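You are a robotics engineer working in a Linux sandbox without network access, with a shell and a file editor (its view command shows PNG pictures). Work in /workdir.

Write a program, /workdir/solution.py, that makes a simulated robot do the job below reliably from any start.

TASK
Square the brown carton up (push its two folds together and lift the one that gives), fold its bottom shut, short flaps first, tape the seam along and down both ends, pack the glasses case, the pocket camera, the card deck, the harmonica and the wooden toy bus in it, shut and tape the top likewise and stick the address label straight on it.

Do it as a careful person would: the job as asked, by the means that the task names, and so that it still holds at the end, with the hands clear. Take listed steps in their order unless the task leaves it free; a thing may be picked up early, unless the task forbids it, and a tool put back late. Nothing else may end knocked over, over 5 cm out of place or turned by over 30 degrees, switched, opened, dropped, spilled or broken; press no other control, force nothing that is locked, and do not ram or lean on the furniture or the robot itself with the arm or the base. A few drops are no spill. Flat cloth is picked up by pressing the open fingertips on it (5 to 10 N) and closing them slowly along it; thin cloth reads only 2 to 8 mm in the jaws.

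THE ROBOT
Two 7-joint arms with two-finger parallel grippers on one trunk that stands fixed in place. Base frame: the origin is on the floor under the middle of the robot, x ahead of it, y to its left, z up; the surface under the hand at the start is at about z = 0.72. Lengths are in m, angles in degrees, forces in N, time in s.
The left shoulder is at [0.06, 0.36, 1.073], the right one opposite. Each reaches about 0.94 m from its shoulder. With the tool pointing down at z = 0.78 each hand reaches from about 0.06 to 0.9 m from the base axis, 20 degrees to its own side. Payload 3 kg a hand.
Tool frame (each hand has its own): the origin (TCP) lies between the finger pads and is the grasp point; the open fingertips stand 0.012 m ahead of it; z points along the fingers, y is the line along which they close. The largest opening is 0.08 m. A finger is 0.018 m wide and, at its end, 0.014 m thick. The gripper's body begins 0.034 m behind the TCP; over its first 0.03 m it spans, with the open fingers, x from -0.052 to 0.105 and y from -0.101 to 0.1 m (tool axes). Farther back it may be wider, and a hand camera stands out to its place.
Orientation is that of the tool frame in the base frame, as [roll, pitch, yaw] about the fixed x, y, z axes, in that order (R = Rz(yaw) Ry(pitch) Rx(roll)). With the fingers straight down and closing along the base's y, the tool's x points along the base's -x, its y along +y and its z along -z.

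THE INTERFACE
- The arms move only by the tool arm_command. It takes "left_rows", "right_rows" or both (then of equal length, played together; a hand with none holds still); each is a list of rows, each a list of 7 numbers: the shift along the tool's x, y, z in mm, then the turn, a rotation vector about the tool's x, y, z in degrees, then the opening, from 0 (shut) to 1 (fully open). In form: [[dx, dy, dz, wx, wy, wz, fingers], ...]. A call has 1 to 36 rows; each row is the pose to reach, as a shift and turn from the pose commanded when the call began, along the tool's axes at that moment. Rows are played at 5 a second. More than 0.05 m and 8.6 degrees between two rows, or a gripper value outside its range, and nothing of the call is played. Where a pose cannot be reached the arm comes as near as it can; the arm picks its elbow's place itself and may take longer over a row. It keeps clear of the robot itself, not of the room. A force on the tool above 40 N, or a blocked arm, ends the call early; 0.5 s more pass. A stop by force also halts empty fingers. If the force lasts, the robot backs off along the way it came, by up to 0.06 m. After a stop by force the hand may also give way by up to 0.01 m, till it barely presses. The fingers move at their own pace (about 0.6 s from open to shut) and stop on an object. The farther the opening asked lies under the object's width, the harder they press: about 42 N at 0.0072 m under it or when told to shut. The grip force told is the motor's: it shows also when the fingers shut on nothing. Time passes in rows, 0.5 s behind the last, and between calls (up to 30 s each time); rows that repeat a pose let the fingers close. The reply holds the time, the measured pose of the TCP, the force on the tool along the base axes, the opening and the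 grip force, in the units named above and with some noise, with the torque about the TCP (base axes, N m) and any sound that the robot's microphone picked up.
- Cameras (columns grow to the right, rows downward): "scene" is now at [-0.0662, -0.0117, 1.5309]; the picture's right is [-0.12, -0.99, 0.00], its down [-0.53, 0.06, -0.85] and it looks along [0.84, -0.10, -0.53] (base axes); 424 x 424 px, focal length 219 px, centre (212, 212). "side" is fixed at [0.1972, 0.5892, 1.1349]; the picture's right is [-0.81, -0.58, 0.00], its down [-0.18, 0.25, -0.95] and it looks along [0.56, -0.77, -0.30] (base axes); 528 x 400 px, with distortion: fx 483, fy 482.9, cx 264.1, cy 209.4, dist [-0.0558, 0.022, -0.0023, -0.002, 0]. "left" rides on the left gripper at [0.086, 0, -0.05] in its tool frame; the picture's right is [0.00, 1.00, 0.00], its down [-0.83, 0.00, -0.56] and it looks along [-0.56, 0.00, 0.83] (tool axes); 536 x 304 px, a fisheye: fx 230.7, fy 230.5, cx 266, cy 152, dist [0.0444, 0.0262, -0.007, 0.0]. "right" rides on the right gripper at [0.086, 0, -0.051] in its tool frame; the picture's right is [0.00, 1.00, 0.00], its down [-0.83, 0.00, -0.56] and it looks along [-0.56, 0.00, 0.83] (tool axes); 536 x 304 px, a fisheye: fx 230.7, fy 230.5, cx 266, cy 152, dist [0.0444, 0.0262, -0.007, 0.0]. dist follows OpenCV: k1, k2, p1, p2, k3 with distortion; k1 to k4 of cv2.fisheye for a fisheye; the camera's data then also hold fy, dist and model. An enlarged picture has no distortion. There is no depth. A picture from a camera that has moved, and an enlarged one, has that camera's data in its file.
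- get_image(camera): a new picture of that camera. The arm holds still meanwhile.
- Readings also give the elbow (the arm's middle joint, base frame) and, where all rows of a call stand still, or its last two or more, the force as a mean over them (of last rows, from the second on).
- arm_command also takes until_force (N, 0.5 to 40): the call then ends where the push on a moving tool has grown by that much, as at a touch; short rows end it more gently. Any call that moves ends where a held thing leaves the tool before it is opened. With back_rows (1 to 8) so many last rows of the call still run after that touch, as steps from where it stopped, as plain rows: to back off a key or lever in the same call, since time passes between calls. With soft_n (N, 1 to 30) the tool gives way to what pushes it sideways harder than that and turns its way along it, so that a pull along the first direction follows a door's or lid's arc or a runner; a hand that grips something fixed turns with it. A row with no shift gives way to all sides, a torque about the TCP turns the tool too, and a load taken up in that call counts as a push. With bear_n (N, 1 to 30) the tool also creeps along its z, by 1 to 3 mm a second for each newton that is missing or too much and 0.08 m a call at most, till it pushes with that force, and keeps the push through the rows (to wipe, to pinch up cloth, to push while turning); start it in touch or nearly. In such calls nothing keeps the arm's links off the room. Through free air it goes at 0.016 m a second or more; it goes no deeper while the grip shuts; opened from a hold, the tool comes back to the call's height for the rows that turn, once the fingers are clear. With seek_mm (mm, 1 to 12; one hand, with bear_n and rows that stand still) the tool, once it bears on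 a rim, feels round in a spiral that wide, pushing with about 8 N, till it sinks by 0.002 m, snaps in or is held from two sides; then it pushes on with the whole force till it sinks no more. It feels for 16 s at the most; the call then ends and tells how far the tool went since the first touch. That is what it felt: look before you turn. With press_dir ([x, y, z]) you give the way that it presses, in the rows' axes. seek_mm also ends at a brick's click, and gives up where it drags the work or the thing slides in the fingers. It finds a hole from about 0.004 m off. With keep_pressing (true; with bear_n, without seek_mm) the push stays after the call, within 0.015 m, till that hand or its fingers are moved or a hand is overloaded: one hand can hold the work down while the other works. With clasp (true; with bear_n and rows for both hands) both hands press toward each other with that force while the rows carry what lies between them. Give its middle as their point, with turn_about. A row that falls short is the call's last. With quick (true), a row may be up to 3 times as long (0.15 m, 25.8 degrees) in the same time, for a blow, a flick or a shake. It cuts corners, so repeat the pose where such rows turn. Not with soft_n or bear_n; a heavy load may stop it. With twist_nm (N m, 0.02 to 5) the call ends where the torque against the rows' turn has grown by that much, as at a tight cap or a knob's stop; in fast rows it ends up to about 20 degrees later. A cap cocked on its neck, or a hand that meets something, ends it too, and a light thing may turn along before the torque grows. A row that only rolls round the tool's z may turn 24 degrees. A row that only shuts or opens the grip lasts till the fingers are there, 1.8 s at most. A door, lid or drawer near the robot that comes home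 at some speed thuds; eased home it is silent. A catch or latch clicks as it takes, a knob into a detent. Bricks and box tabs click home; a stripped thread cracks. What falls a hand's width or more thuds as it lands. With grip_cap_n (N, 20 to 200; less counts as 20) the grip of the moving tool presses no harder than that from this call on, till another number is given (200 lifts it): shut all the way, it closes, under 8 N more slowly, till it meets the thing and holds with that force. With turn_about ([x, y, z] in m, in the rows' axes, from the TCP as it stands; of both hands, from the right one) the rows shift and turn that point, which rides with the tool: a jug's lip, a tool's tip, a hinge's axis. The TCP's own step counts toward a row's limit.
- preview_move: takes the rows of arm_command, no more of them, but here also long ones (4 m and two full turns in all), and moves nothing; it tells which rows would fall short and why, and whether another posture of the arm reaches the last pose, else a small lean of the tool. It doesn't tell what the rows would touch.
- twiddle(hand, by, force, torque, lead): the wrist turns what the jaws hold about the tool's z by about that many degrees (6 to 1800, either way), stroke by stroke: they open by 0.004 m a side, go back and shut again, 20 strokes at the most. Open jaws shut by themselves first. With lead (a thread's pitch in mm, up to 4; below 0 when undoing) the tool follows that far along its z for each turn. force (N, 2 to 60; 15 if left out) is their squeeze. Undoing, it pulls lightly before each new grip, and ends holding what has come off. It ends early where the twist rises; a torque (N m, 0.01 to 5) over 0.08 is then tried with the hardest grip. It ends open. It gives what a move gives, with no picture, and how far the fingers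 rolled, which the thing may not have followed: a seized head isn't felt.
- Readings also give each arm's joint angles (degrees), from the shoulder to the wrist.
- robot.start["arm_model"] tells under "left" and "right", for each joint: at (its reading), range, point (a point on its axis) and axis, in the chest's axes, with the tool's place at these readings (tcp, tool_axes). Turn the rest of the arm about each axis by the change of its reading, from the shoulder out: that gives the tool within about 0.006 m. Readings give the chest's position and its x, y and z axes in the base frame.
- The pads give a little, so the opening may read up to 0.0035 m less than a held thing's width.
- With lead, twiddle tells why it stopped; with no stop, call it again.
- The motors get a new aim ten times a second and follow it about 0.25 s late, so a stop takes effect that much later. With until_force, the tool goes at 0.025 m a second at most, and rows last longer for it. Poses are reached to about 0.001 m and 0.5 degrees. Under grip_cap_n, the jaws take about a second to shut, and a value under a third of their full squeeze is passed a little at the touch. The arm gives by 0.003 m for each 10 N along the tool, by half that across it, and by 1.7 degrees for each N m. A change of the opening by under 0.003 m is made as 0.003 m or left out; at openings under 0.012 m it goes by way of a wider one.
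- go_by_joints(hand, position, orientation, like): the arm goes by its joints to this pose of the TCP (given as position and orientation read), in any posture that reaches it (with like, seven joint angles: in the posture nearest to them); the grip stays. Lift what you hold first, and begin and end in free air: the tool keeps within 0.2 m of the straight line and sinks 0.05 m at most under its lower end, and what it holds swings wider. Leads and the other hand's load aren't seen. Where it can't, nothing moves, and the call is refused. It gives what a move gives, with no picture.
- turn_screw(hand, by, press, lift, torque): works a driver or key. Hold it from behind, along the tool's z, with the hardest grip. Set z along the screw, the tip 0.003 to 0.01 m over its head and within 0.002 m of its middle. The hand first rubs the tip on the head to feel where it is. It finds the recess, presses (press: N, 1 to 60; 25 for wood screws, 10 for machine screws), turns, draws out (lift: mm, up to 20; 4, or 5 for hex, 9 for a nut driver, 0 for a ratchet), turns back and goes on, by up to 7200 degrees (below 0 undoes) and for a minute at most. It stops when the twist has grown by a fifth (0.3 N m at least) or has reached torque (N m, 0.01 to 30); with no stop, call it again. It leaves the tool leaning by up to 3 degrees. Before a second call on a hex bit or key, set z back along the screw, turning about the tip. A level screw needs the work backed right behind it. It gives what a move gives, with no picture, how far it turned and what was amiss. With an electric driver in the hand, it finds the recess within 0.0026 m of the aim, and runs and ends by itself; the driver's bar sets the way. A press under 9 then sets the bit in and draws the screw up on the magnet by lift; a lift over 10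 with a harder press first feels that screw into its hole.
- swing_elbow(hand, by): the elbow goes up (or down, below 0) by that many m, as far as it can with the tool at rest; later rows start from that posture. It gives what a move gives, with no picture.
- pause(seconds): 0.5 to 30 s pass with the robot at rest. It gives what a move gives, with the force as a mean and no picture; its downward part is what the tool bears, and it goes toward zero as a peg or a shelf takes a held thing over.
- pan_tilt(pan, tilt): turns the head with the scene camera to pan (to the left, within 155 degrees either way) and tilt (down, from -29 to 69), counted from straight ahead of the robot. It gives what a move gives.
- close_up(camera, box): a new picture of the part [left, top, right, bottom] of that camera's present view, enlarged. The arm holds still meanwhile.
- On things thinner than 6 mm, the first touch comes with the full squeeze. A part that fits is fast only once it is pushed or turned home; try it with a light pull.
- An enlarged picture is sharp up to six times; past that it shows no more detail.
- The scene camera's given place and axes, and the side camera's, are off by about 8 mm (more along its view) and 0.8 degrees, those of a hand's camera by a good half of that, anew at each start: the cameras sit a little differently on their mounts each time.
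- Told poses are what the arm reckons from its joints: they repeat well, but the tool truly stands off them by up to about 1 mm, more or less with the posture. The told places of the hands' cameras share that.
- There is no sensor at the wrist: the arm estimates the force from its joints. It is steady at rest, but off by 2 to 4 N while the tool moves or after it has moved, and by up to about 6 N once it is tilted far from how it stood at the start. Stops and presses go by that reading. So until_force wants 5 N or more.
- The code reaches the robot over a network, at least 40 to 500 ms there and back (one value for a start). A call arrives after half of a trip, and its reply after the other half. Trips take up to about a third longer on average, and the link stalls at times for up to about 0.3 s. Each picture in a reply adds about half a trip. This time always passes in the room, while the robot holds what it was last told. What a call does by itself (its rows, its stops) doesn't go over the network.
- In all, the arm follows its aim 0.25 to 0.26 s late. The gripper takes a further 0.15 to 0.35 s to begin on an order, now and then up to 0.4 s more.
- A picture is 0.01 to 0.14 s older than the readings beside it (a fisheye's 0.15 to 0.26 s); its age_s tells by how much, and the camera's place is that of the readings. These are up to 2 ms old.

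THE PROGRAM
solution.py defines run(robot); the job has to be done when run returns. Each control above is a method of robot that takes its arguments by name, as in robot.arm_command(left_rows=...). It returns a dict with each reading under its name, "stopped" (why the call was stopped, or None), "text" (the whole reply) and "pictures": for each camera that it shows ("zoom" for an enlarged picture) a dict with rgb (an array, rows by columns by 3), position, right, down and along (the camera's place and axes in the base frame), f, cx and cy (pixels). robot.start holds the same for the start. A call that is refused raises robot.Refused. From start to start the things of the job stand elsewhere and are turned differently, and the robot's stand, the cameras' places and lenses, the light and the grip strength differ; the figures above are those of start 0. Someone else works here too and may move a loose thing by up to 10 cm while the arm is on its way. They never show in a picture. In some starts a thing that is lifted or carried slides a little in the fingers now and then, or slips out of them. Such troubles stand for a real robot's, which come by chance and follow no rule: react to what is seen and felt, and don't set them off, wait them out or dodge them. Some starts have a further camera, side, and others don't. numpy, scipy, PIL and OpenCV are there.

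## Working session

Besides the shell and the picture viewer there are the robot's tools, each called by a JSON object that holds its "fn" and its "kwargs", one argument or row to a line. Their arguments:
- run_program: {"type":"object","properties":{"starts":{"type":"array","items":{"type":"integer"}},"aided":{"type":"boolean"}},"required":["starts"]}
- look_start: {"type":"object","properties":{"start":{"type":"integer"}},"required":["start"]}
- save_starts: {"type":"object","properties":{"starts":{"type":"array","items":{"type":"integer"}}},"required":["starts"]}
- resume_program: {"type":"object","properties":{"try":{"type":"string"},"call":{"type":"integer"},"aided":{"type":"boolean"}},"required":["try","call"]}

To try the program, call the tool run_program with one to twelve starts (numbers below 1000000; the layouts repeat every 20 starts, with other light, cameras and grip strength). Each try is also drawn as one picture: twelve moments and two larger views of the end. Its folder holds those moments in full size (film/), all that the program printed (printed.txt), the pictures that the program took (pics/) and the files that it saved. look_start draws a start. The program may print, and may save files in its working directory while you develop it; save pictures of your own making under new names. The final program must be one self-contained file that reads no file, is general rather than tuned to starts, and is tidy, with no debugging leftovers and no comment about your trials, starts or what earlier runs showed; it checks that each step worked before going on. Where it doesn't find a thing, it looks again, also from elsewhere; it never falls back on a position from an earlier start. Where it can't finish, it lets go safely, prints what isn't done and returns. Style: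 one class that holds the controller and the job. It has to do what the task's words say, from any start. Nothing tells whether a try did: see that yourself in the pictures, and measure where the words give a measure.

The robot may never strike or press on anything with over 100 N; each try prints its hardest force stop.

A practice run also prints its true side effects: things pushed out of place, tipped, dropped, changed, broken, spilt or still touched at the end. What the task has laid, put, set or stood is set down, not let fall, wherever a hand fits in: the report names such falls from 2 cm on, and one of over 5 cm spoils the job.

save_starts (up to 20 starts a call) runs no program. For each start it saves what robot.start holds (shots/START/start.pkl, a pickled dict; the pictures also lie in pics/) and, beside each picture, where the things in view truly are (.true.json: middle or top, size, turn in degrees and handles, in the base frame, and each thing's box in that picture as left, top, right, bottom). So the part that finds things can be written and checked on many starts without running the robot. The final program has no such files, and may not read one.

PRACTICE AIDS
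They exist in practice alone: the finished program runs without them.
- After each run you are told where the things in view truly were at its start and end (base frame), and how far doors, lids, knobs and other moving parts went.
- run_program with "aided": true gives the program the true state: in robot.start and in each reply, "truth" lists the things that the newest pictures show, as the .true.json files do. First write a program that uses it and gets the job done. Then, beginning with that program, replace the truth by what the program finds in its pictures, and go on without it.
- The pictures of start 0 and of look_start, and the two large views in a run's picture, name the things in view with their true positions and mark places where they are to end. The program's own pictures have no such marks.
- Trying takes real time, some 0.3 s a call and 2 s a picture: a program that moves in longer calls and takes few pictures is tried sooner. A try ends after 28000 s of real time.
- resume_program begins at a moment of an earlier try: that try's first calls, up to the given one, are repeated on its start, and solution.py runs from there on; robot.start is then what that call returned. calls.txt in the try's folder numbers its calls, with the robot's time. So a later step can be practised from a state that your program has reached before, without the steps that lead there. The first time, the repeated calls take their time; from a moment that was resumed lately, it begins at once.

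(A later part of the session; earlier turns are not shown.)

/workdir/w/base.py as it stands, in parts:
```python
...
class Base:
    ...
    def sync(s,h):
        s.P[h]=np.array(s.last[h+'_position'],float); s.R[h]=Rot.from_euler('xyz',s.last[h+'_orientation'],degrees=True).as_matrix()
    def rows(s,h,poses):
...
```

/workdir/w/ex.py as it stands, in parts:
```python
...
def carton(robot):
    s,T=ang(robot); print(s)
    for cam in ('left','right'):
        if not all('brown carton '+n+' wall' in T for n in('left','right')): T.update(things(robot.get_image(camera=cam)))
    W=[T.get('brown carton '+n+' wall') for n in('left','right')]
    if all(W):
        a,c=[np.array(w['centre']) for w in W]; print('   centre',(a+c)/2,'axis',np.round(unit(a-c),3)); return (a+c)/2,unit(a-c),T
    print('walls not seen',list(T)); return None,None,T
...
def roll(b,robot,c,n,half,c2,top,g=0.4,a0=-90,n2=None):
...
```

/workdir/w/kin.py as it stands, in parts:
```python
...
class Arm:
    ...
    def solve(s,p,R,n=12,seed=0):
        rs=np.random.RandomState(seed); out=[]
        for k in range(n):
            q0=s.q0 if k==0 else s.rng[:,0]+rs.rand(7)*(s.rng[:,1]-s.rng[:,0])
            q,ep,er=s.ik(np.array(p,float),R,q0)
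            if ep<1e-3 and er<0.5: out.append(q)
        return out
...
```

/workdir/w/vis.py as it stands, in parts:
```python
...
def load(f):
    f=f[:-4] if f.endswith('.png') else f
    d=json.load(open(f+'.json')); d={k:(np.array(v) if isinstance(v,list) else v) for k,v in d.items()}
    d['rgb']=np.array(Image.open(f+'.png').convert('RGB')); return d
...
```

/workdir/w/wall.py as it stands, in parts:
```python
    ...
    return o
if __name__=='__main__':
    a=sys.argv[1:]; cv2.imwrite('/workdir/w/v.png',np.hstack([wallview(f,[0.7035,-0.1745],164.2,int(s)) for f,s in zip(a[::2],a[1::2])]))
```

View /workdir/w/v.png

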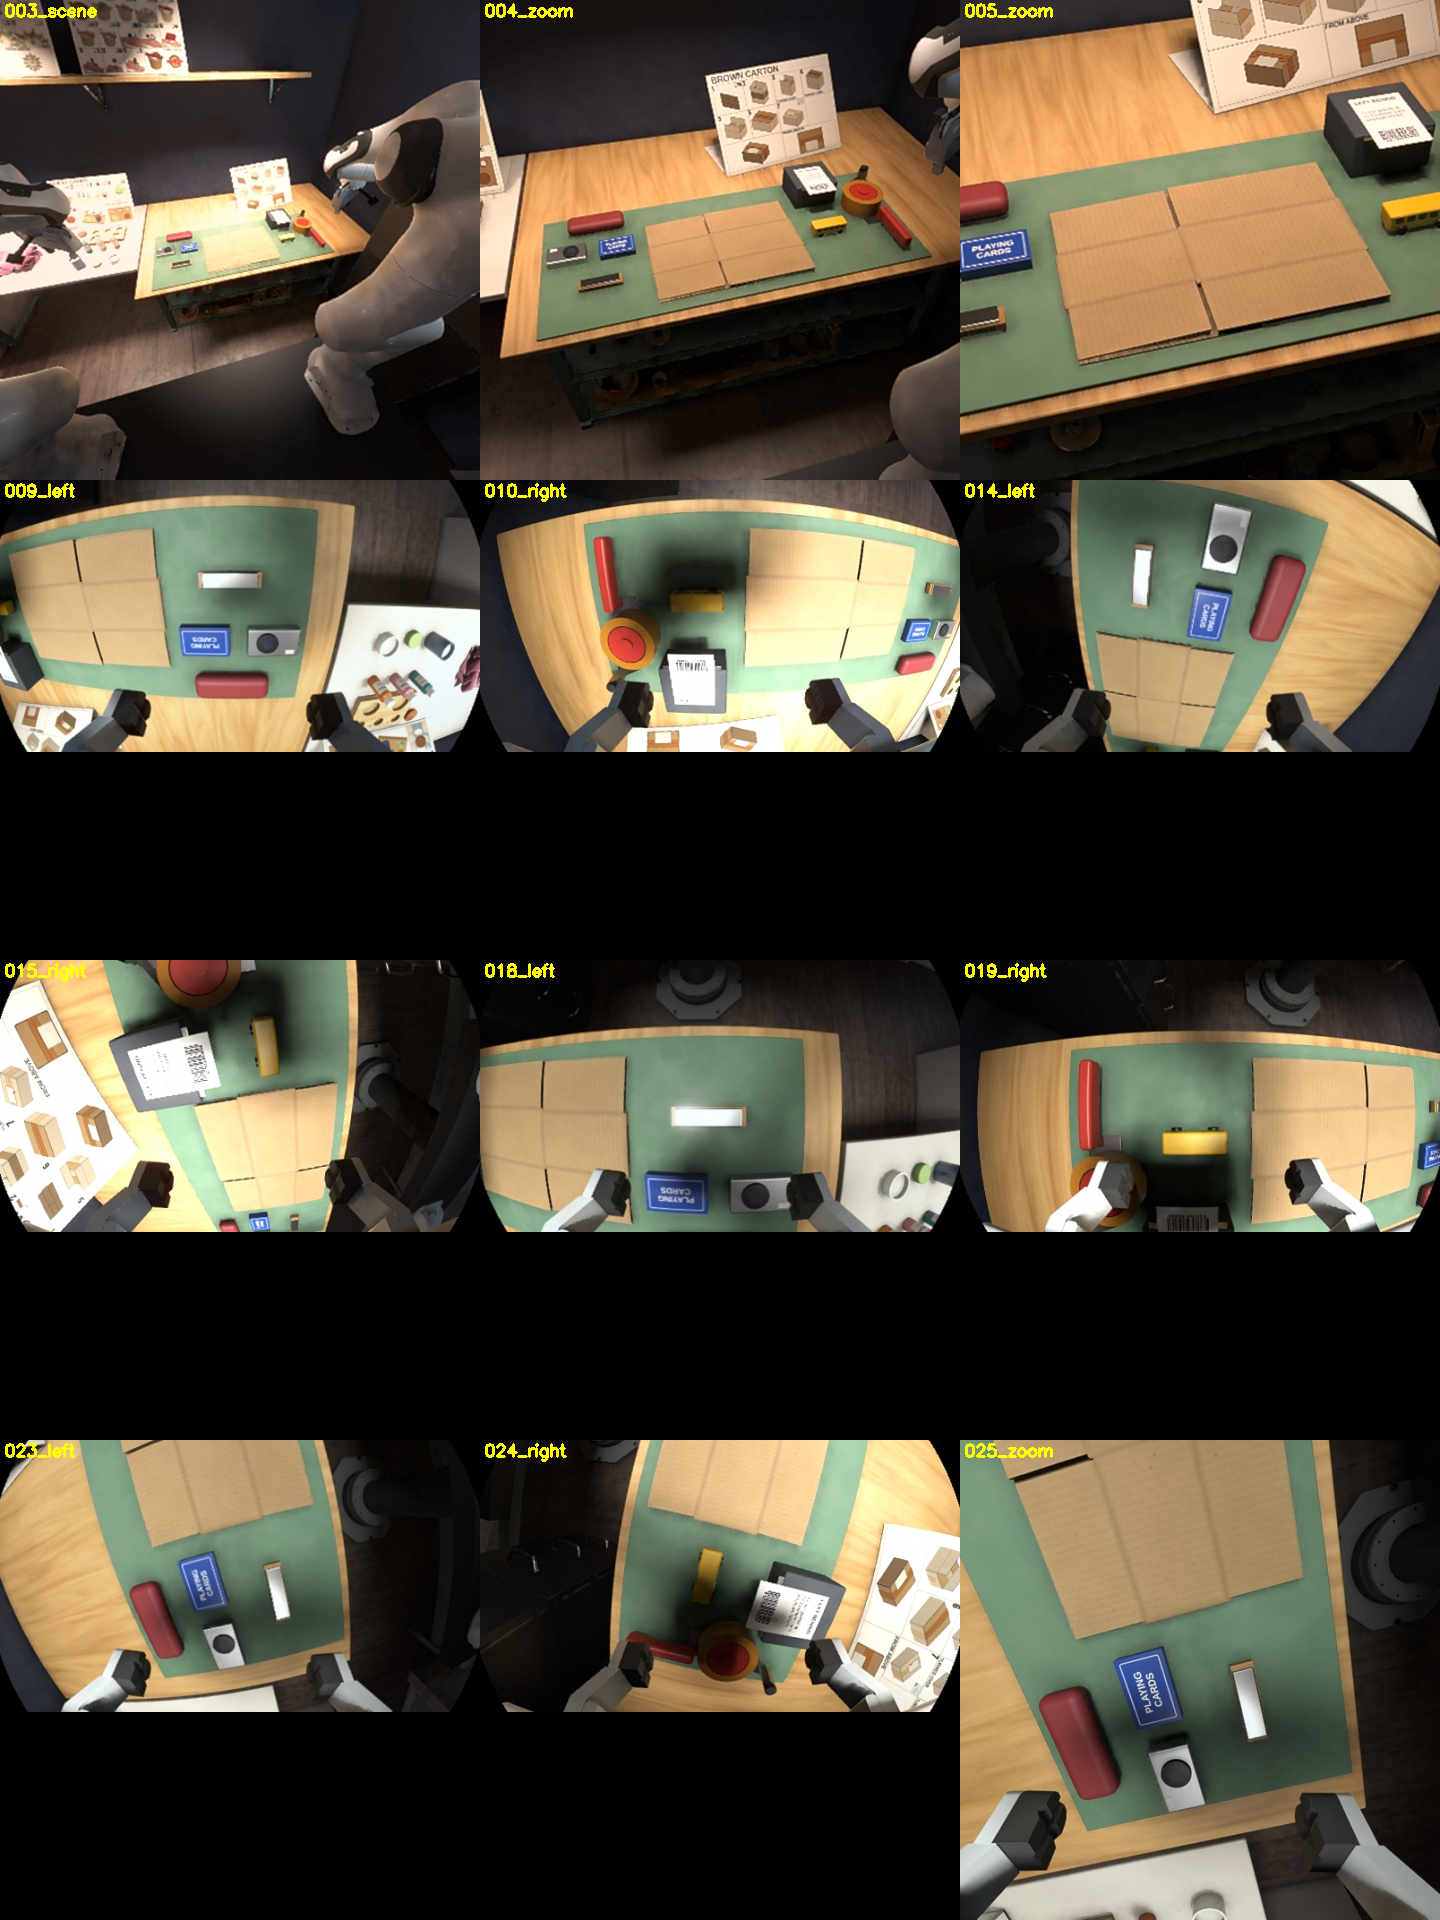

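```bash
mkdir -p /workdir/w/src; cd /workdir; cat > w/src/a_head.py <<'EOF'
"""Make up a carton, pack it, tape it and label it with two arms.

Things are found by fitting simple solids to their outlines against the green work board. The same
fit first calibrates the cameras. Lengths are in m, angles in degrees, forces in N.
"""
import cv2
import numpy as np
from scipy.spatial.transform import Rotation

HANDS = ("left", "right")
UP = np.array([0.0, 0.0, 1.0])
DOWN = np.diag([-1.0, 1.0, -1.0])

# The carton: half its inner length and width, its card, its flaps, and half a wall's height at a
# long and at a short flap's crease.
HALF_LONG, HALF_SHORT, CARD, FLAP = 0.11, 0.08, 0.0035, 0.081
CREASE_LONG, CREASE_SHORT = 0.0505, 0.0465
EOF
cat > w/src/b_geom.py <<'EOF'


# ---------------------------------------------------------------------------------------- geometry

def unit(v):
    v = np.asarray(v, float)
    return v / np.linalg.norm(v, axis=-1, keepdims=True)


def sin(angle):
    return np.sin(np.radians(angle))


def cos(angle):
    return np.cos(np.radians(angle))


def about(axis, angle):
    return Rotation.from_rotvec(np.asarray(axis, float) * angle, degrees=True).as_matrix()


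def rx(angle):
    return about([1, 0, 0], angle)


def ry(angle):
    return about([0, 1, 0], angle)


def rz(angle):
    return about([0, 0, 1], angle)


def heading(angle):
    return np.array([cos(angle), sin(angle), 0.0])


def wrap(angle, centre=0.0, period=180.0):
    """The angle that equals this one but for whole periods and lies nearest to centre."""
    return centre + (angle - centre + period / 2) % period - period / 2


def frame(z, x):
    z = unit(z)
    x = unit(x - z * (x @ z))
    return np.column_stack([x, np.cross(z, x), z])


def at(point, z):
    return np.array([point[0], point[1], z])


# A solid is a convex prism: an array [2, n, 3] of the corners of its two ends.

def slab(corner, u, v, w):
    ring = corner + np.array([0 * u, u, u + v, v])
    return np.array([ring, ring + w])


def block(length, width, low, high, x=0.0, y=0.0, bevel=0.0):
    a, b = length / 2, width / 2
    half = [(a, bevel - b), (a, b - bevel), (a - bevel, b), (bevel - a, b)] if bevel else [(a, -b), (a, b)]
    ring = half + [(-p, -q) for p, q in half]
    return np.array([[(x + p, y + q, z) for p, q in ring] for z in (low, high)])


def drum(radius, low, high, x=0.0, y=0.0):
    return np.array([[(x + radius * cos(a), y + radius * sin(a), z) for a in range(0, 360, 12)] for z in (low, high)])


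def placed(solids, position, turn):
    return [s @ turn.T + position for s in solids]


def faces(solid):
    """Outward normals and offsets of a solid's sides, then of its two ends."""
    low, high = solid
    along = np.roll(low, -1, 0) - low
    end = np.cross(along[0], along[1])
    normals = unit(np.vstack([np.cross(along, high - low), end, end]))
    points = np.vstack([low, low[0], high[0]])
    normals *= np.sign(np.sum(normals * (points - solid.mean((0, 1))), 1))[:, None]
    return normals, np.sum(normals * points, 1)


def hides(solid, eye, points):
    """Which points lie in or behind the solid, seen from eye."""
    normals, offsets = faces(solid)
    slope = (points - eye) @ normals.T
    cross = (offsets - normals @ eye) / np.where(np.abs(slope) < 1e-12, 1e-12, slope)
    enter = np.where(slope < 0, cross, 0).max(1)
    leave = np.where(slope >= 0, cross, 1).min(1)
    return np.maximum(enter, 0) < np.minimum(leave, 1)


def clearance(points, solids):
    """The least distance (a lower bound) from any of the points to any of the solids."""
    return min(((points @ n.T - d).max(-1).min() for n, d in map(faces, solids)), default=1.0)


def carton_solids(corner=90.0, upper=(0, 0, 0, 0), lower=(0, 0, 0, 0)):
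    """Walls and flaps about the carton's middle: x along it, z through it.

    corner is the angle between the walls. The flaps are given by how far they are folded in, in the
    order +y, -x, -y, +x.
    """
    a, b = np.array([HALF_LONG, 0, 0]), HALF_SHORT * heading(corner)
    ring = [a + b, b - a, -a - b, a - b]
    solids = []
    for k in range(4):
        start, run = ring[k], ring[(k + 1) % 4] - ring[k]
        along = unit(run)
        out = np.cross(along, UP)
        crease = CREASE_SHORT if k % 2 else CREASE_LONG
        solids.append(slab(start - UP * CREASE_LONG, run, out * CARD, UP * 2 * CREASE_LONG))
        for side, fold in ((1, upper[k]), (-1, lower[k])):
            reach, face = side * UP * cos(fold) - out * sin(fold), out * cos(fold) + side * UP * sin(fold)
            root = start + along * 0.003 + (out - face) * CARD / 2 + side * UP * crease
            solids.append(slab(root, run - along * 0.006, reach * FLAP, face * CARD))
    return solids
EOF
cat > w/src/c_vision.py <<'EOF'


# ------------------------------------------------------------------------------------------ vision

def make_view(camera, picture):
    """A picture with its camera's data, and how green each pixel is."""
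    rgb = picture["rgb"].astype(np.float32)
    smooth = cv2.GaussianBlur(rgb, (0, 0), 0.8)
    green = (smooth[..., 1] - smooth[..., [0, 2]].max(-1)) / (smooth[..., 1] + 12)
    level = np.median(green[green > 0.08]) if np.mean(green > 0.08) > 0.01 else 0.2
    return dict(camera=camera, rgb=rgb, green=np.clip(green / level * 1.6 - 0.2, 0, 1).astype(np.float32),
                eye=np.array(picture["position"], float),
                axes=np.column_stack([picture["right"], picture["down"], picture["along"]]),
                focal=np.array([picture["f"], picture.get("fy", picture["f"])]),
                centre=np.array([picture["cx"], picture["cy"]]) - 0.5,
                dist=picture["dist"] if picture.get("model") == "fisheye" else None, blind=[])


def corrected(view, error):
    """The view with its camera shifted and turned along its own axes."""
    turn = Rotation.from_rotvec(error[3:], degrees=True).as_matrix()
    return dict(view, eye=view["eye"] + view["axes"] @ error[:3], axes=view["axes"] @ turn)


def project(view, points):
    ray = (points - view["eye"]) @ view["axes"]
    if view["dist"] is None:
        return view["centre"] + view["focal"] * ray[..., :2] / np.maximum(ray[..., 2:], 1e-3)
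    radius = np.linalg.norm(ray[..., :2], axis=-1, keepdims=True) + 1e-12
    angle = np.minimum(np.arctan2(radius, ray[..., 2:]), 1.6)
    bent = angle * (1 + sum(k * angle ** (2 * i + 2) for i, k in enumerate(view["dist"])))
    return view["centre"] + view["focal"] * ray[..., :2] * bent / radius


def in_picture(view, pixels, margin=0):
    height, width = view["green"].shape
    inside = np.all((pixels >= margin) & (pixels <= [width - 1 - margin, height - 1 - margin]), -1)
    if view["dist"] is not None:
        inside &= np.linalg.norm(pixels - view["centre"], axis=-1) < 1.1 * view["focal"][0]
    return inside


def lookup(image, pixels):
    pixels = pixels.astype(np.float32)
    return cv2.remap(image, pixels[..., 0], pixels[..., 1], cv2.INTER_LINEAR, borderMode=cv2.BORDER_REPLICATE)


def outline(view, solids, others=(), spacing=0.005):
    """Points on the visible outlines of the solids.

    Each is given by two indices into the stacked corners, its fraction of the way between them, the
    outward direction across the line of sight, and the number of its solid.
    """
    eye, found, first = view["eye"], [], 0
    for number, solid in enumerate(solids):
        n = solid.shape[1]
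        normals, offsets = faces(solid)
        front = normals @ eye > offsets
        for k in range(n):
            j = (k + 1) % n
            for a, b, f, g in ((k, j, k, n), (n + k, n + j, k, n + 1), (j, n + j, k, j)):
                if front[f] != front[g]:
                    found.append((first + a, first + b, number, *(normals[f] + normals[g])))
        first += 2 * n
    found = np.array(found)
    corners = np.vstack([s.reshape(-1, 3) for s in solids])
    ends = found[:, :2].astype(int)
    counts = np.round(np.linalg.norm(corners[ends[:, 1]] - corners[ends[:, 0]], axis=1) / spacing).astype(int)
    counts[np.linalg.norm(corners[ends[:, 1]] - corners[ends[:, 0]], axis=1) < 0.004] = 0
    fraction = np.concatenate([(np.arange(c) + 0.5) / max(c, 1) for c in counts])[:, None]
    found, ends = np.repeat(found, counts, 0), np.repeat(ends, counts, 0)
    run = corners[ends[:, 1]] - corners[ends[:, 0]]
    points = corners[ends[:, 0]] + run * fraction
    sight = unit(points - eye)
    out = unit(np.cross(run, sight))
    out *= np.sign(np.sum(out * found[:, 3:], 1))[:, None]
    keep = in_picture(view, project(view, points), 4)
    for solid in solids:
        for beside in (0.0005, 0.004):
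            keep &= ~hides(solid, eye, points + out * beside + sight * 0.012)
    for solid in [*others, *view["blind"]]:
        for beside in (-0.003, 0.003):
            keep &= ~hides(solid, eye, points + out * beside)
    return dict(ends=ends[keep], fraction=fraction[keep], points=points[keep], out=out[keep],
                along=unit(run[keep]), solid=found[keep, 2].astype(int))


def edge_strength(view, line, offsets):
    """Colour contrast and the rise in green, outward across outline points, at offsets in pixels."""
    pixels = project(view, line["points"])
    along = unit(project(view, line["points"] + line["along"] * 1e-4) - pixels)
    normal = along[:, ::-1] * [1, -1]
    gain = np.sum((project(view, line["points"] + line["out"] * 1e-4) - pixels) * normal, 1) / 1e-4
    normal *= np.sign(gain)[:, None]
    track = pixels[:, None] + normal[:, None] * offsets[:, None]

    def sample(image, shift):
        return sum(lookup(image, track + (normal * shift + along * s)[:, None]) for s in (-1.2, 0, 1.2)) / 3

    inner, outer = sample(view["rgb"], -0.9), sample(view["rgb"], 0.9)
    contrast = np.linalg.norm(outer - inner, axis=-1) / (np.linalg.norm(outer + inner, axis=-1) / 2 + 100)
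    return pixels, normal, np.abs(gain), contrast, sample(view["green"], 2.5) - sample(view["green"], -2.5)


def match(view, line, reach, polarity, plain):
    """The likeliest edge within reach of each outline point, with a weight for it."""
    distance = np.linalg.norm(line["points"] - view["eye"], axis=1)
    span = np.maximum(reach * view["focal"][0] / distance, 2.0)
    offsets = np.arange(-np.ceil(span.max()) - 1, np.ceil(span.max()) + 1.1, 0.5)
    pixels, normal, gain, contrast, rise = edge_strength(view, line, offsets)
    trust = np.clip(rise * polarity[:, None], 0, 1) + plain
    peak = (contrast >= np.roll(contrast, 1, 1)) & (contrast > np.roll(contrast, -1, 1))
    score = np.sqrt(contrast) * trust * peak * np.clip(1 - 0.6 * (offsets / span[:, None]) ** 2, 0, 1)
    score[np.abs(offsets) > span[:, None]] = 0
    rows, best = np.arange(len(pixels)), np.clip(score.argmax(1), 1, len(offsets) - 2)
    before, here, after = (contrast[rows, best + k] for k in (-1, 0, 1))
    offset = offsets[best] + np.clip(0.25 * (before - after) / (before - 2 * here + after - 1e-9), -0.5, 0.5)
    weight = (score[rows, best] > 0) * np.minimum(trust[rows, best], 1) * np.clip(here / 0.08 - 0.25, 0, 1)
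    return dict(line, normal=normal, target=pixels + normal * offset[:, None], weight=weight, gain=gain)


def fit(views, model, guess, spread, reaches, others=(), plain=0.0, lens=None, inside_green=0):
    """Move the model's parameters till its outlines lie on edges in the views.

    spread tells how far each parameter may be off, reaches how far edges are sought in each round,
    plain what an edge counts that has no green behind it. lens(values, view) gives a view whose camera
    depends on the parameters. The first inside_green solids are green themselves. Returns the values
    and the length of outline, as a share of the visible one, that met an edge.
    """
    guess, spread = np.array(guess, float), np.array(spread, float)
    lens = lens or (lambda values, view: view)
    values, share = guess.copy(), 0.0
    for reach in reaches:
        solids, matches = model(values), []
        for view in views:
            line = outline(lens(values, view), solids, others)
            if len(line["points"]):
                polarity = np.where(line["solid"] < inside_green, -1, 1)
                matches.append((view, match(lens(values, view), line, reach, polarity, plain)))
        if not matches:
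            return values, 0.0
        weight = np.concatenate([m["weight"] for _, m in matches])
        gain = np.concatenate([m["gain"] for _, m in matches])

        def misses(trial):
            corners, found = np.vstack([s.reshape(-1, 3) for s in model(trial)]), []
            for view, m in matches:
                points = corners[m["ends"][:, 0]] * (1 - m["fraction"]) + corners[m["ends"][:, 1]] * m["fraction"]
                found.append(np.sum((project(lens(trial, view), points) - m["target"]) * m["normal"], 1))
            return np.concatenate(found)

        miss = misses(values)
        slopes = np.column_stack([(misses(values + step) - miss) / 0.01 for step in np.diag(spread * 0.01)])
        scale, change = np.maximum(reach * gain / 3, 0.6), np.zeros(len(guess))
        for _ in range(8):
            trust = 0.3 * weight / (1 + ((miss + slopes @ change) / scale) ** 2) ** 2 / scale ** 2
            normal = slopes.T @ (slopes * trust[:, None]) + np.eye(len(guess))
            change = np.linalg.solve(normal, -slopes.T @ (trust * miss) - (values - guess) / spread)
        values = values + change * spread
        close = np.abs(miss + slopes @ change) < np.maximum(0.002 * gain, 1.0)
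        share = float(np.mean(close * (weight > 0.15)))
    return values, share


def plan_of(views, centre, reach, z, layer, cell=0.002):
    """A layer of each view laid onto a level grid; not a number where the view doesn't show it."""
    xs, ys = (np.arange(c - r, c + r, cell) for c, r in zip(centre[:2], np.broadcast_to(reach, 2)))
    grid = np.stack([*np.meshgrid(xs, ys, indexing="ij"), np.full((len(xs), len(ys)), z)], -1)
    plans = []
    for view in views:
        pixels = project(view, grid)
        seen = in_picture(view, pixels)
        for solid in view["blind"]:
            seen &= ~hides(solid, view["eye"], grid.reshape(-1, 3)).reshape(seen.shape)
        plans.append(np.where(seen, lookup(layer(view), pixels), np.nan))
    return grid, np.array(plans)


def best_place(grid, inside, around, length, width, angles, rim=0.012):
    """The place and angle of a rectangle with the most of inside under it and of around about it."""
    cell = grid[1, 0, 0] - grid[0, 0, 0]
    half = int((np.hypot(length, width) / 2 + 1.5 * rim) / cell) + 1
    x, y = np.mgrid[-half:half + 1, -half:half + 1] * cell
    best = (-np.inf,)
    for angle in angles:
        beyond = np.maximum(np.abs(x * cos(angle) + y * sin(angle)) - length / 2,
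                            np.abs(y * cos(angle) - x * sin(angle)) - width / 2)
        score = sum(cv2.filter2D(layer.astype(np.float32), -1, (mask / mask.sum()).astype(np.float32),
                                 borderType=cv2.BORDER_CONSTANT)
                    for layer, mask in ((inside, (beyond < 0) * (1 + 3.0 * (beyond > -rim))),
                                        (around, (beyond > 0) & (beyond < rim))))
        k = np.unravel_index(score.argmax(), score.shape)
        best = max(best, (float(score[k]), grid[k][0], grid[k][1], angle))
    return np.array(best[1:]), best[0]
EOF
cat > w/lib.py <<'EOF'
import pickle,glob,sys,time,warnings
warnings.filterwarnings('ignore')
for _f in sorted(glob.glob('/workdir/w/src/[a-d]_*.py')): exec(compile(open(_f).read(),_f,'exec'))
np.set_printoptions(precision=4,suppress=True,linewidth=180)
def things(t):
    t=t or []; t=t['things'] if isinstance(t,dict) else t
    return {x['name']:x for x in t}
def draw(view,solids,others=(),s=2,crop=None,g=0.8,polarity=1,plain=0.3):
    im=cv2.resize((255*(view['rgb']/255)**g).astype(np.uint8),None,fx=s,fy=s,interpolation=cv2.INTER_CUBIC)
    L=outline(view,solids,others)
    if len(L['points']):
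        px=(project(view,L['points'])+0.5)*s-0.5
        for p in px: cv2.circle(im,tuple(int(x) for x in np.round(p)),1,(0,255,255),-1)
        if crop:
            lo=np.maximum(px.min(0)-crop,0).astype(int); hi=(px.max(0)+crop).astype(int); im=im[lo[1]:hi[1],lo[0]:hi[0]]
    return im
def sheet(ims,cols,w=None,out='/workdir/w/v.png'):
    if w: ims=[cv2.resize(i,None,fx=w/max(i.shape[:2]),fy=w/max(i.shape[:2]),interpolation=cv2.INTER_AREA) for i in ims]
    rows=[ims[i:i+cols] for i in range(0,len(ims),cols)]
    R=[np.hstack([np.pad(i,((0,max(j.shape[0] for j in r)-i.shape[0]+2),(0,2),(0,0))) for i in r]) for r in rows]
    W=max(r.shape[1] for r in R); M=np.vstack([np.pad(r,((0,0),(0,W-r.shape[1]),(0,0))) for r in R]); cv2.imwrite(out,M[...,::-1]); print(M.shape)
def ortho(view,c,reach,z,cell=0.0005,tick=0.01,g=0.8):
    grid,P=plan_of([view],c,reach,z,lambda v:v['green'],cell); im=lookup(view['rgb'],project(view,grid)); im=np.ascontiguousarray((255*(im/255)**g).astype(np.uint8)[::-1,::-1])
    H,W=im.shape[:2]; x1,y1=grid[-1,-1,:2]
    for x in np.arange(-40,41)*tick:
        for y in np.arange(-60,61)*tick:
            r,k=int(round((x1-c[0]-x)/cell)),int(round((y1-c[1]-y)/cell))
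            if 0<=r<H and 0<=k<W:
                im[r,k]=(0,255,255)
                if round(x/tick)%5==0 and round(y/tick)%5==0: cv2.circle(im,(k,r),2,(255,0,255),-1)
    return im
EOF
cat > w/t2.py <<'EOF'
exec(open('/workdir/w/lib.py').read())
def flat(x,y,yaw,z):
    # carton x -> -y of board frame, carton y -> up
    return placed(carton_solids(2.0),np.array([x,y,z+CARD+HALF_SHORT*sin(2)]),rz(yaw)@np.array([[0,0,-1],[-1,0,0],[0,1,0.]]))
CAMS=('left','right','scene')
def calib(D,useflat=True,zfix=None):
    views=[make_view(d['cam'],d['pic']) for d in D[1:2]+D[3:11]]
    grid,P=plan_of(views,[0.75,-0.2],[0.4,0.8],0.725,lambda v:v['green'],0.004)
    G=(np.nan_to_num(np.nanmean(P,0))>0.5).astype(np.uint8); G=cv2.morphologyEx(G,cv2.MORPH_OPEN,np.ones((3,3)))
    free=np.nan_to_num(np.nanmean(P,0))
    n,lab,st,_=cv2.connectedComponentsWithStats(cv2.dilate(G,np.ones((15,15)))); k=1+st[1:,4].argmax()
    pts=grid[(lab==k)&(G>0)][:,:2].astype(np.float32); (x,y),(w,l),a=cv2.minAreaRect(pts)
    if w>l: w,l,a=l,w,a+90
    a=wrap(a)
    f,sc=best_place(grid,1-free,free,0.262,0.38,a+np.arange(-10,11,2))
    def model(v): return placed([block(v[4],v[5],-0.009,0)],at(v,v[3]),rz(v[2]))+(flat(*v[6:9],v[3]) if useflat else [])
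    lens=lambda v,view:corrected(view,v[9+6*CAMS.index(view['camera']):][:6])
    g=[x,y,a,zfix or 0.725,w,l,*f]+[0]*18; sp=[.02,.02,2,1e-5 if zfix else .02,.02,.02,.02,.02,3]+([.005]*3+[.5]*3)*2+[.012]*3+[.8]*3
    v,share=fit(views,model,g,sp,[.025,.018,.012,.008,.005,.003,.002],lens=lens,inside_green=1)
    return v,share,[lens(v,w) for w in views],model
if __name__=='__main__':
  for s in (3,5,7,19):
    D=pickle.load(open(f'/workdir/runs/067_start{s}/views.pkl','rb')); T={}
    for d in D: T.update(things(d['truth']))
    print(s,T['green work board']['centre'],T['green work board']['yaw'],(np.array(T['brown carton']['centre'])+T['brown carton back wall']['centre'])/2)
    for uf,zf in ((1,None),(0,None),(1,.729)):
        t=time.time(); v,share,views,model=calib(D,uf,zf); print('  ',v[:9],round(share,2),np.round(v[9:21]*([1e3]*3+[1]*3+[1e3]*3+[1]*3),1),round(time.time()-t,1))
EOF
python w/t2.py
```

```text
Traceback (most recent call last):
  File "/workdir/w/t2.py", line 25, in <module>
    print(s,T['green work board']['centre'],T['green work board']['yaw'],(np.array(T['brown carton']['centre'])+T['brown carton back wall']['centre'])/2)
            ~^^^^^^^^^^^^^^^^^^^^
KeyError: 'green work board'
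```

```bash
cd /workdir; sed -i 's/^    for d in D: T.update(things(d\[.truth.\]))/    for c in ("scene","left","right"): T.update(things(__import__("json").load(open(f"\/workdir\/shots\/{s}\/pics\/000_{c}.true.json"))))/' w/t2.py; python w/t2.py
```

```text
3 [0.745, -0.242, 0.724] -92.0 [ 0.716  -0.221   0.7355]
   [ 0.7447 -0.2408 -2.2998  0.7282  0.3774  0.9374  0.7163 -0.2211 -2.385 ] 0.8 [ 0.8  3.8  1.6  0.3 -0.1  0.5  0.   1.6 -8.2 -0.6  0.4  0.2] 1.4
   [ 0.7449 -0.2409 -2.2719  0.7277  0.3778  0.9379  0.714  -0.22   -2.1787] 0.78 [ 0.8  3.5  1.8  0.3 -0.1  0.4  0.   1.6 -7.9 -0.6  0.4  0.1] 0.6
   [ 0.7446 -0.2408 -2.3033  0.729   0.3771  0.9372  0.7163 -0.221  -2.3748] 0.8 [ 0.9  3.8  1.1  0.3 -0.2  0.5 -0.   1.5 -8.8 -0.6  0.4  0.2] 1.4
5 [0.732, -0.236, 0.724] -90.0 [ 0.7015 -0.216   0.7355]
   [ 0.7312 -0.2362  0.2597  0.7288  0.3775  0.9392  0.7018 -0.2178  0.1955] 0.82 [ 5.  -4.6  8.  -0.1  0.1 -0.3 -5.6  0.5  3.4  0.4 -0.1  0.4] 1.3
   [ 0.7313 -0.2366  0.2718  0.7275  0.3791  0.941   0.698  -0.216   0.    ] 0.79 [ 4.9 -4.7  7.9 -0.1  0.1 -0.3 -5.6  0.   2.9  0.4 -0.1  0.3] 0.6
   [ 0.7312 -0.2362  0.2582  0.729   0.3774  0.9392  0.7018 -0.2178  0.1981] 0.82 [ 5.  -4.6  7.9 -0.1  0.1 -0.3 -5.6  0.5  3.2  0.4 -0.1  0.4] 1.4
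7 [0.735, -0.21, 0.724] -90.0 [ 0.705  -0.19    0.7355]
   [ 0.7351 -0.211   0.0658  0.7295  0.3771  0.9372  0.706  -0.1913 -0.0313] 0.81 [ 2.1 -2.7  8.9  0.1  0.6 -0.4  0.4  2.7 -9.4 -0.   0.5  0.2] 1.5
   [ 0.7352 -0.2111  0.0682  0.7284  0.3785  0.9389  0.702  -0.196   0.    ] 0.79 [ 1.9 -3.1  8.6  0.   0.6 -0.4  0.   2.3 -9.8 -0.1  0.5  0.2] 0.6
   [ 0.7351 -0.211   0.0673  0.729   0.3772  0.9373  0.706  -0.1913 -0.037 ] 0.81 [ 2.1 -2.6  9.2  0.1  0.6 -0.4  0.5  2.7 -9.  -0.   0.5  0.2] 1.4
19 [0.744, -0.203, 0.724] -92.0 [ 0.715  -0.182   0.7355]
   [ 0.7437 -0.2017 -2.1756  0.7287  0.3778  0.9385  0.7152 -0.1805 -2.2983] 0.82 [ 1.5 -0.9 -1.4  0.1 -0.3  0.3 -1.3 -0.5 -5.2  0.  -0.   0.1] 1.4
   [ 0.7438 -0.2019 -2.1801  0.7277  0.379   0.9399  0.718  -0.18   -2.0248] 0.8 [ 1.4 -1.3 -1.5  0.1 -0.3  0.3 -0.8 -0.9 -5.5  0.  -0.1  0.1] 0.6
   [ 0.7436 -0.2017 -2.1754  0.729   0.3777  0.9384  0.7152 -0.1805 -2.2928] 0.82 [ 1.6 -1.  -1.6  0.1 -0.3  0.3 -1.3 -0.5 -5.5  0.  -0.   0.1] 1.4
```

```bash
cd /workdir; cat > w/t3.py <<'EOF'
exec(open('/workdir/w/t2.py').read().split("if __name__")[0])
D=pickle.load(open('/workdir/runs/067_start7/views.pkl','rb'))
v,share,V,model=calib(D)
sheet([draw(V[2],model(v),s=1.4),draw(V[5],model(v),s=1.4),ortho(V[2],[0.728,-0.605],[0.17,0.09],0.775),ortho(V[6],[0.728,-0.605],[0.17,0.09],0.775),ortho(V[2],[0.825,-0.475],[0.17,0.08],0.804),ortho(V[4],[0.825,-0.475],[0.17,0.08],0.804)][:2],2,out='/workdir/w/v0.png')
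sheet([ortho(V[2],[0.728,-0.605],[0.17,0.09],0.775),ortho(V[6],[0.728,-0.605],[0.17,0.09],0.775),ortho(V[2],[0.825,-0.475],[0.17,0.08],0.804),ortho(V[4],[0.825,-0.475],[0.17,0.08],0.804)],4)
a=cv2.imread('/workdir/w/v0.png');b=cv2.imread('/workdir/w/v.png'); sheet([a[...,::-1],b[...,::-1]],1)
EOF
python w/t3.py
```

```text
(428, 1504, 3)
(683, 1368, 3)
(1115, 1506, 3)
```

View /workdir/w/v.png

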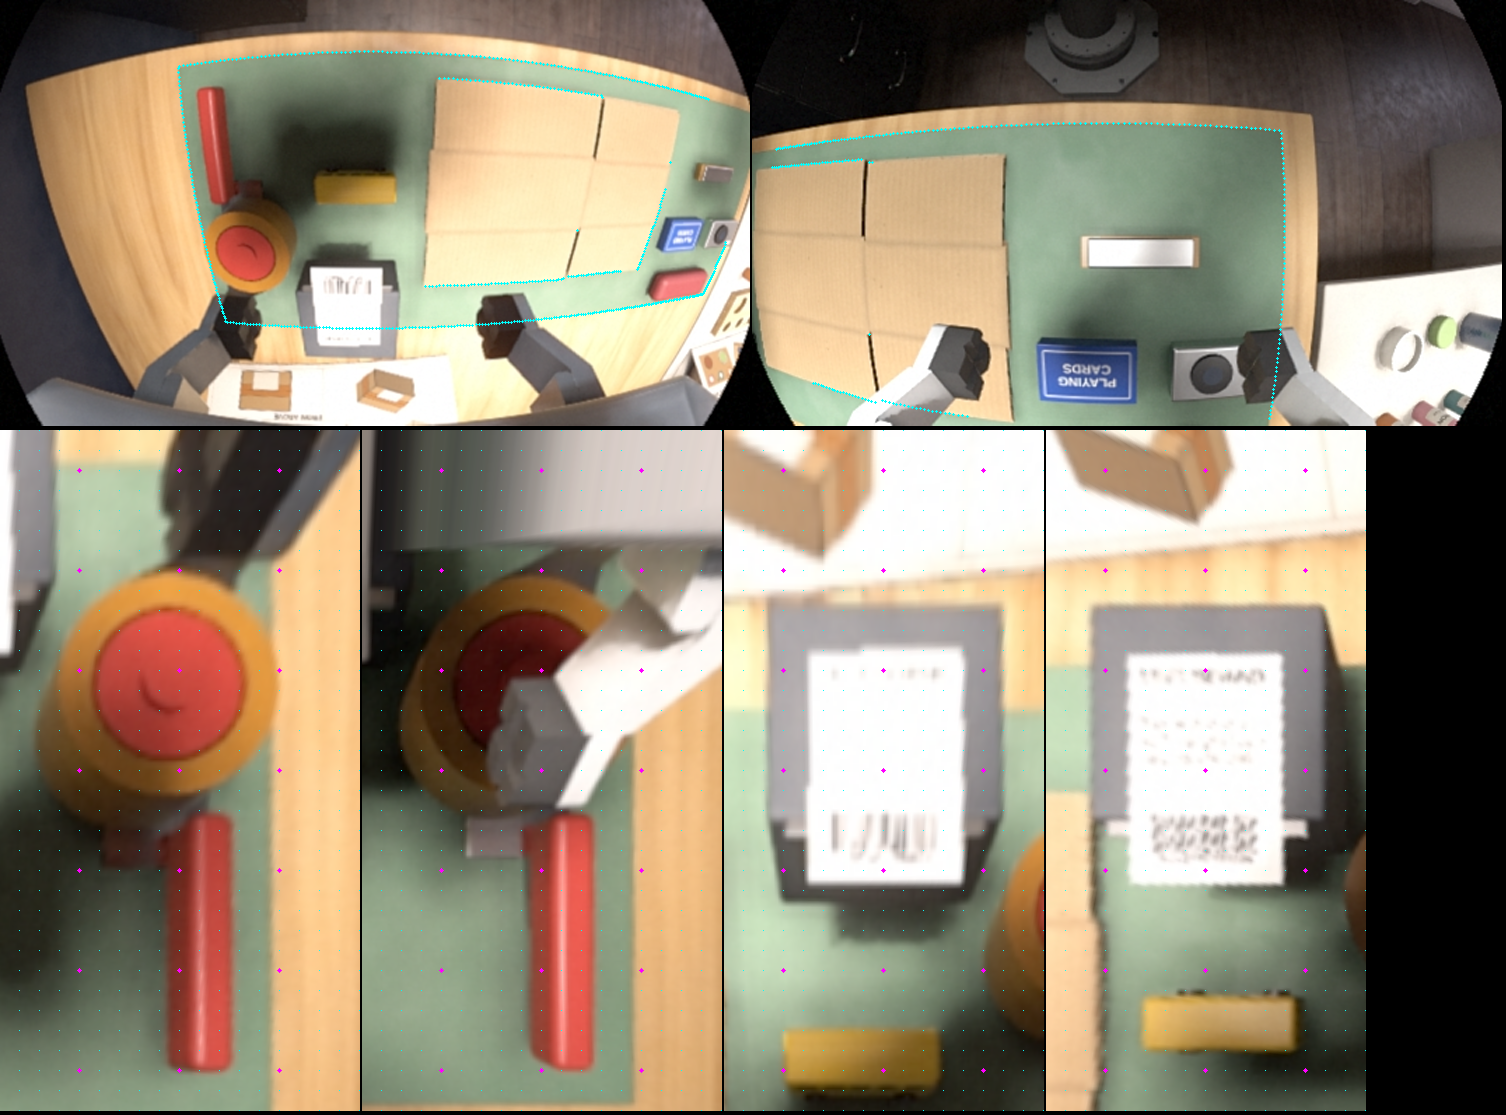

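```bash
cd /workdir; python - <<'EOF'
import re
f='/workdir/w/src/c_vision.py'; s=open(f).read()
s=s.replace('''def outline(view, solids, others=(), spacing=0.005):
    """Points on the visible outlines of the solids.

    Each is given by two indices into the stacked corners, its fraction of the way between them, the
    outward direction across the line of sight, and the number of its solid.
    """
    eye, found, first = view["eye"], [], 0
    for number, solid in enumerate(solids):
''','''def corners_of(bodies):
    return np.vstack([solid.reshape(-1, 3) for body in bodies for solid in body])


def outline(view, bodies, others=(), spacing=0.005):
    """Points on the visible outlines of bodies, each of which is a list of solids of one colour.

    A point is given by two indices into the stacked corners, its fraction of the way between them, the
    outward direction across the line of sight, and the number of its body.
    """
    eye, found, first = view["eye"], [], 0
    solids = [(number, solid) for number, body in enumerate(bodies) for solid in body]
    for number, solid in solids:
''')
s=s.replace('''    corners = np.vstack([s.reshape(-1, 3) for s in solids])
    ends = found[:, :2].astype(int)
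    counts = np.round(np.linalg.norm(corners[ends[:, 1]] - corners[ends[:, 0]], axis=1) / spacing).astype(int)
    counts[np.linalg.norm(corners[ends[:, 1]] - corners[ends[:, 0]], axis=1) < 0.004] = 0
''','''    corners, ends = corners_of(bodies), found[:, :2].astype(int)
    counts = (np.linalg.norm(corners[ends[:, 1]] - corners[ends[:, 0]], axis=1) / spacing + 0.25).astype(int)
''')
s=s.replace('''    for solid in solids:
        for beside in (0.0005, 0.004):
            keep &= ~hides(solid, eye, points + out * beside + sight * 0.012)
    for solid in [*others, *view["blind"]]:
        for beside in (-0.003, 0.003):
            keep &= ~hides(solid, eye, points + out * beside)
''','''    for number, solid in solids + [(-1, solid) for solid in [*others, *view["blind"]]]:
        depth = np.where(found[:, 2:3] == number, 0.012, -0.012)
        for beside in (0.0005, 0.004):
            keep &= ~hides(solid, eye, points + out * beside + sight * depth)
''')
s=s.replace('solid=found[keep, 2]','body=found[keep, 2]').replace('line["solid"] < inside_green','line["body"] < inside_green')
s=s.replace('solids, matches = model(values), []','bodies, matches = model(values), []').replace('outline(lens(values, view), solids, others)','outline(lens(values, view), bodies, others)')
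s=s.replace('corners, found = np.vstack([s.reshape(-1, 3) for s in model(trial)]), []','corners, found = corners_of(model(trial)), []').replace('first inside_green solids','first inside_green bodies')
open(f,'w').write(s)
f='/workdir/w/src/b_geom.py'; s=open(f).read()
s+='''

def hand_solids(opening):
    """A hand in its tool's axes: two fingers, body, the bulge behind it, camera and wrist."""
    gap = opening * 0.04
    fingers = [np.array([[(x, side * (gap + y), z) for y, z in
                          ((0, 0.012), (0.014, 0.012), (0.024, -0.012), (0.024, -0.034), (0, -0.034))]
                         for x in (-0.01, 0.01)]) for side in (-1, 1)]
    camera = np.array([[(x, y, z) for x, z in ((0.096, -0.05), (0.105, -0.068), (0.07, -0.11), (0.02, -0.11),
                                               (0.02, -0.06), (0.07, -0.04))] for y in (-0.022, 0.022)])
    return fingers + [block(0.044, 0.2, -0.11, -0.034), block(0.032, 0.05, -0.085, -0.044, x=-0.036),
                      camera, block(0.09, 0.09, -0.26, -0.108, bevel=0.026)]
'''
open(f,'w').write(s)
f='/workdir/w/t2.py'; s=open(f).read()
s=s.replace("return placed([block(v[4],v[5],-0.009,0)],at(v,v[3]),rz(v[2]))+(flat(*v[6:9],v[3]) if useflat else [])","return [placed([block(v[4],v[5],-0.009,0)],at(v,v[3]),rz(v[2]))]+([flat(*v[6:9],v[3])] if useflat else [])")
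s=s.replace("views=[make_view(d['cam'],d['pic']) for d in D[1:2]+D[3:11]]","views=[mk(d) for d in D[1:2]+D[3:11]]")
s=s.replace("CAMS=","""def mk(d):
    v=make_view(d['cam'],d['pic'])
    for h in HANDS:
        S=placed(hand_solids(d.get(h+'_finger_gap',0.08)/0.08),np.array(d[h+'_position']),Rotation.from_euler('xyz',d[h+'_orientation'],degrees=True).as_matrix())
        v['blind']+=S[:3] if h==d['cam'] else S
    return v
CAMS=""").replace("((1,None),(0,None),(1,.729))","((1,None),)")
open(f,'w').write(s)
EOF
python w/t2.py
cat > w/t3.py <<'EOF'
exec(open('/workdir/w/t2.py').read().split("if __name__")[0])
import json
M={'card deck':(lambda d:[[block(d[0],d[1],0,d[2])]],[.088,.057,.019]),
'pocket camera':(lambda d:[[block(d[0],d[1],0,d[2])]],[.094,.055,.02]),
'harmonica':(lambda d:[[block(d[0],d[1],0,d[2])]],[.1,.027,.018]),
'wooden toy bus':(lambda d:[[block(d[0],d[1],d[3],d[2])]],[.09,.032,.034,.006]),
'glasses case':(lambda d:[[block(d[0],d[1],d[3],d[2],bevel=0.008),block(d[0]-0.014,d[1]-0.014,0.002,d[4],bevel=0.005)]],[.145,.054,.024,.01,.033]),
'address label':(lambda d:[[block(d[0],d[1],d[2]-0.0005,d[2])]],[.076,.114,.075]),
'red tape gun':(lambda d:[[block(d[0],d[1],d[2],d[3],d[4],d[5])],[drum(d[6],d[7],d[8],d[9],d[10])],[drum(d[11],d[12]-0.001,d[12],d[9],d[10])]],[.125,.022,.013,.045,-.09,-.017,.0525,.005,.053,.037,.01,.037,.055])}
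ims=[]
for s in (3,5,7,19):
    D=pickle.load(open(f'/workdir/runs/067_start{s}/views.pkl','rb')); T={}
    for d in D: T.update(things(d['truth']))
    v,share,V,model=calib(D)
    for n,(m,d0) in M.items():
        t=T[n]; c=np.array(t['centre']); a=t['yaw']
        views=V[2::2] if c[1]<-0.2 else V[1::2]
        mod=lambda p:[placed(b,at(p,v[3]),rz(p[2])) for b in m(p[3:])]
        p,sh=fit(views,mod,[c[0],c[1],a,*d0],([1e-5,1e-5,1e-3] if 'gun' in n else [.01,.01,3])+[.004]*len(d0),[.006,.004,.003,.002],plain=0.3 if 'label' not in n else 1)
        print(s,n,np.round((p[:2]-c[:2])*1e3,1),round(p[2]-a,1),np.round(p[3:]*1e3,1),round(sh,2))
        if s==5 and n in('glasses case','red tape gun','wooden toy bus'): ims+=[draw(w,mod(p),s=4,crop=25) for w in views[:2]]
    if s==5: ims+=[draw(V[1],model(v),s=1),draw(V[0],model(v),s=1.3)]
sheet(ims,4,380)
EOF
python w/t3.py | sort -k2,3 -s
```

```text
3 [0.745, -0.242, 0.724] -92.0 [ 0.716  -0.221   0.7355]Traceback (most recent call last):
  File "/workdir/w/t2.py", line 33, in <module>
    t=time.time(); v,share,views,model=calib(D,uf,zf); print('  ',v[:9],round(share,2),np.round(v[9:21]*([1e3]*3+[1]*3+[1e3]*3+[1]*3),1),round(time.time()-t,1))
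                                       ~~~~~^^^^^^^^^
  File "/workdir/w/t2.py", line 13, in calib
    views=[mk(d) for d in D[1:2]+D[3:11]]
           ~~^^^
  File "/workdir/w/t2.py", line 8, in mk
    S=placed(hand_solids(d.get(h+'_finger_gap',0.08)/0.08),np.array(d[h+'_position']),Rotation.from_euler('xyz',d[h+'_orientation'],degrees=True).as_matrix())
                                                                    ~^^^^^^^^^^^^^^^
KeyError: 'left_position'
Traceback (most recent call last):
  File "/workdir/w/t3.py", line 14, in <module>
    v,share,V,model=calib(D)
                    ~~~~~^^^
  File "<string>", line 13, in calib
  File "<string>", line 8, in mk
KeyError: 'left_position'
```

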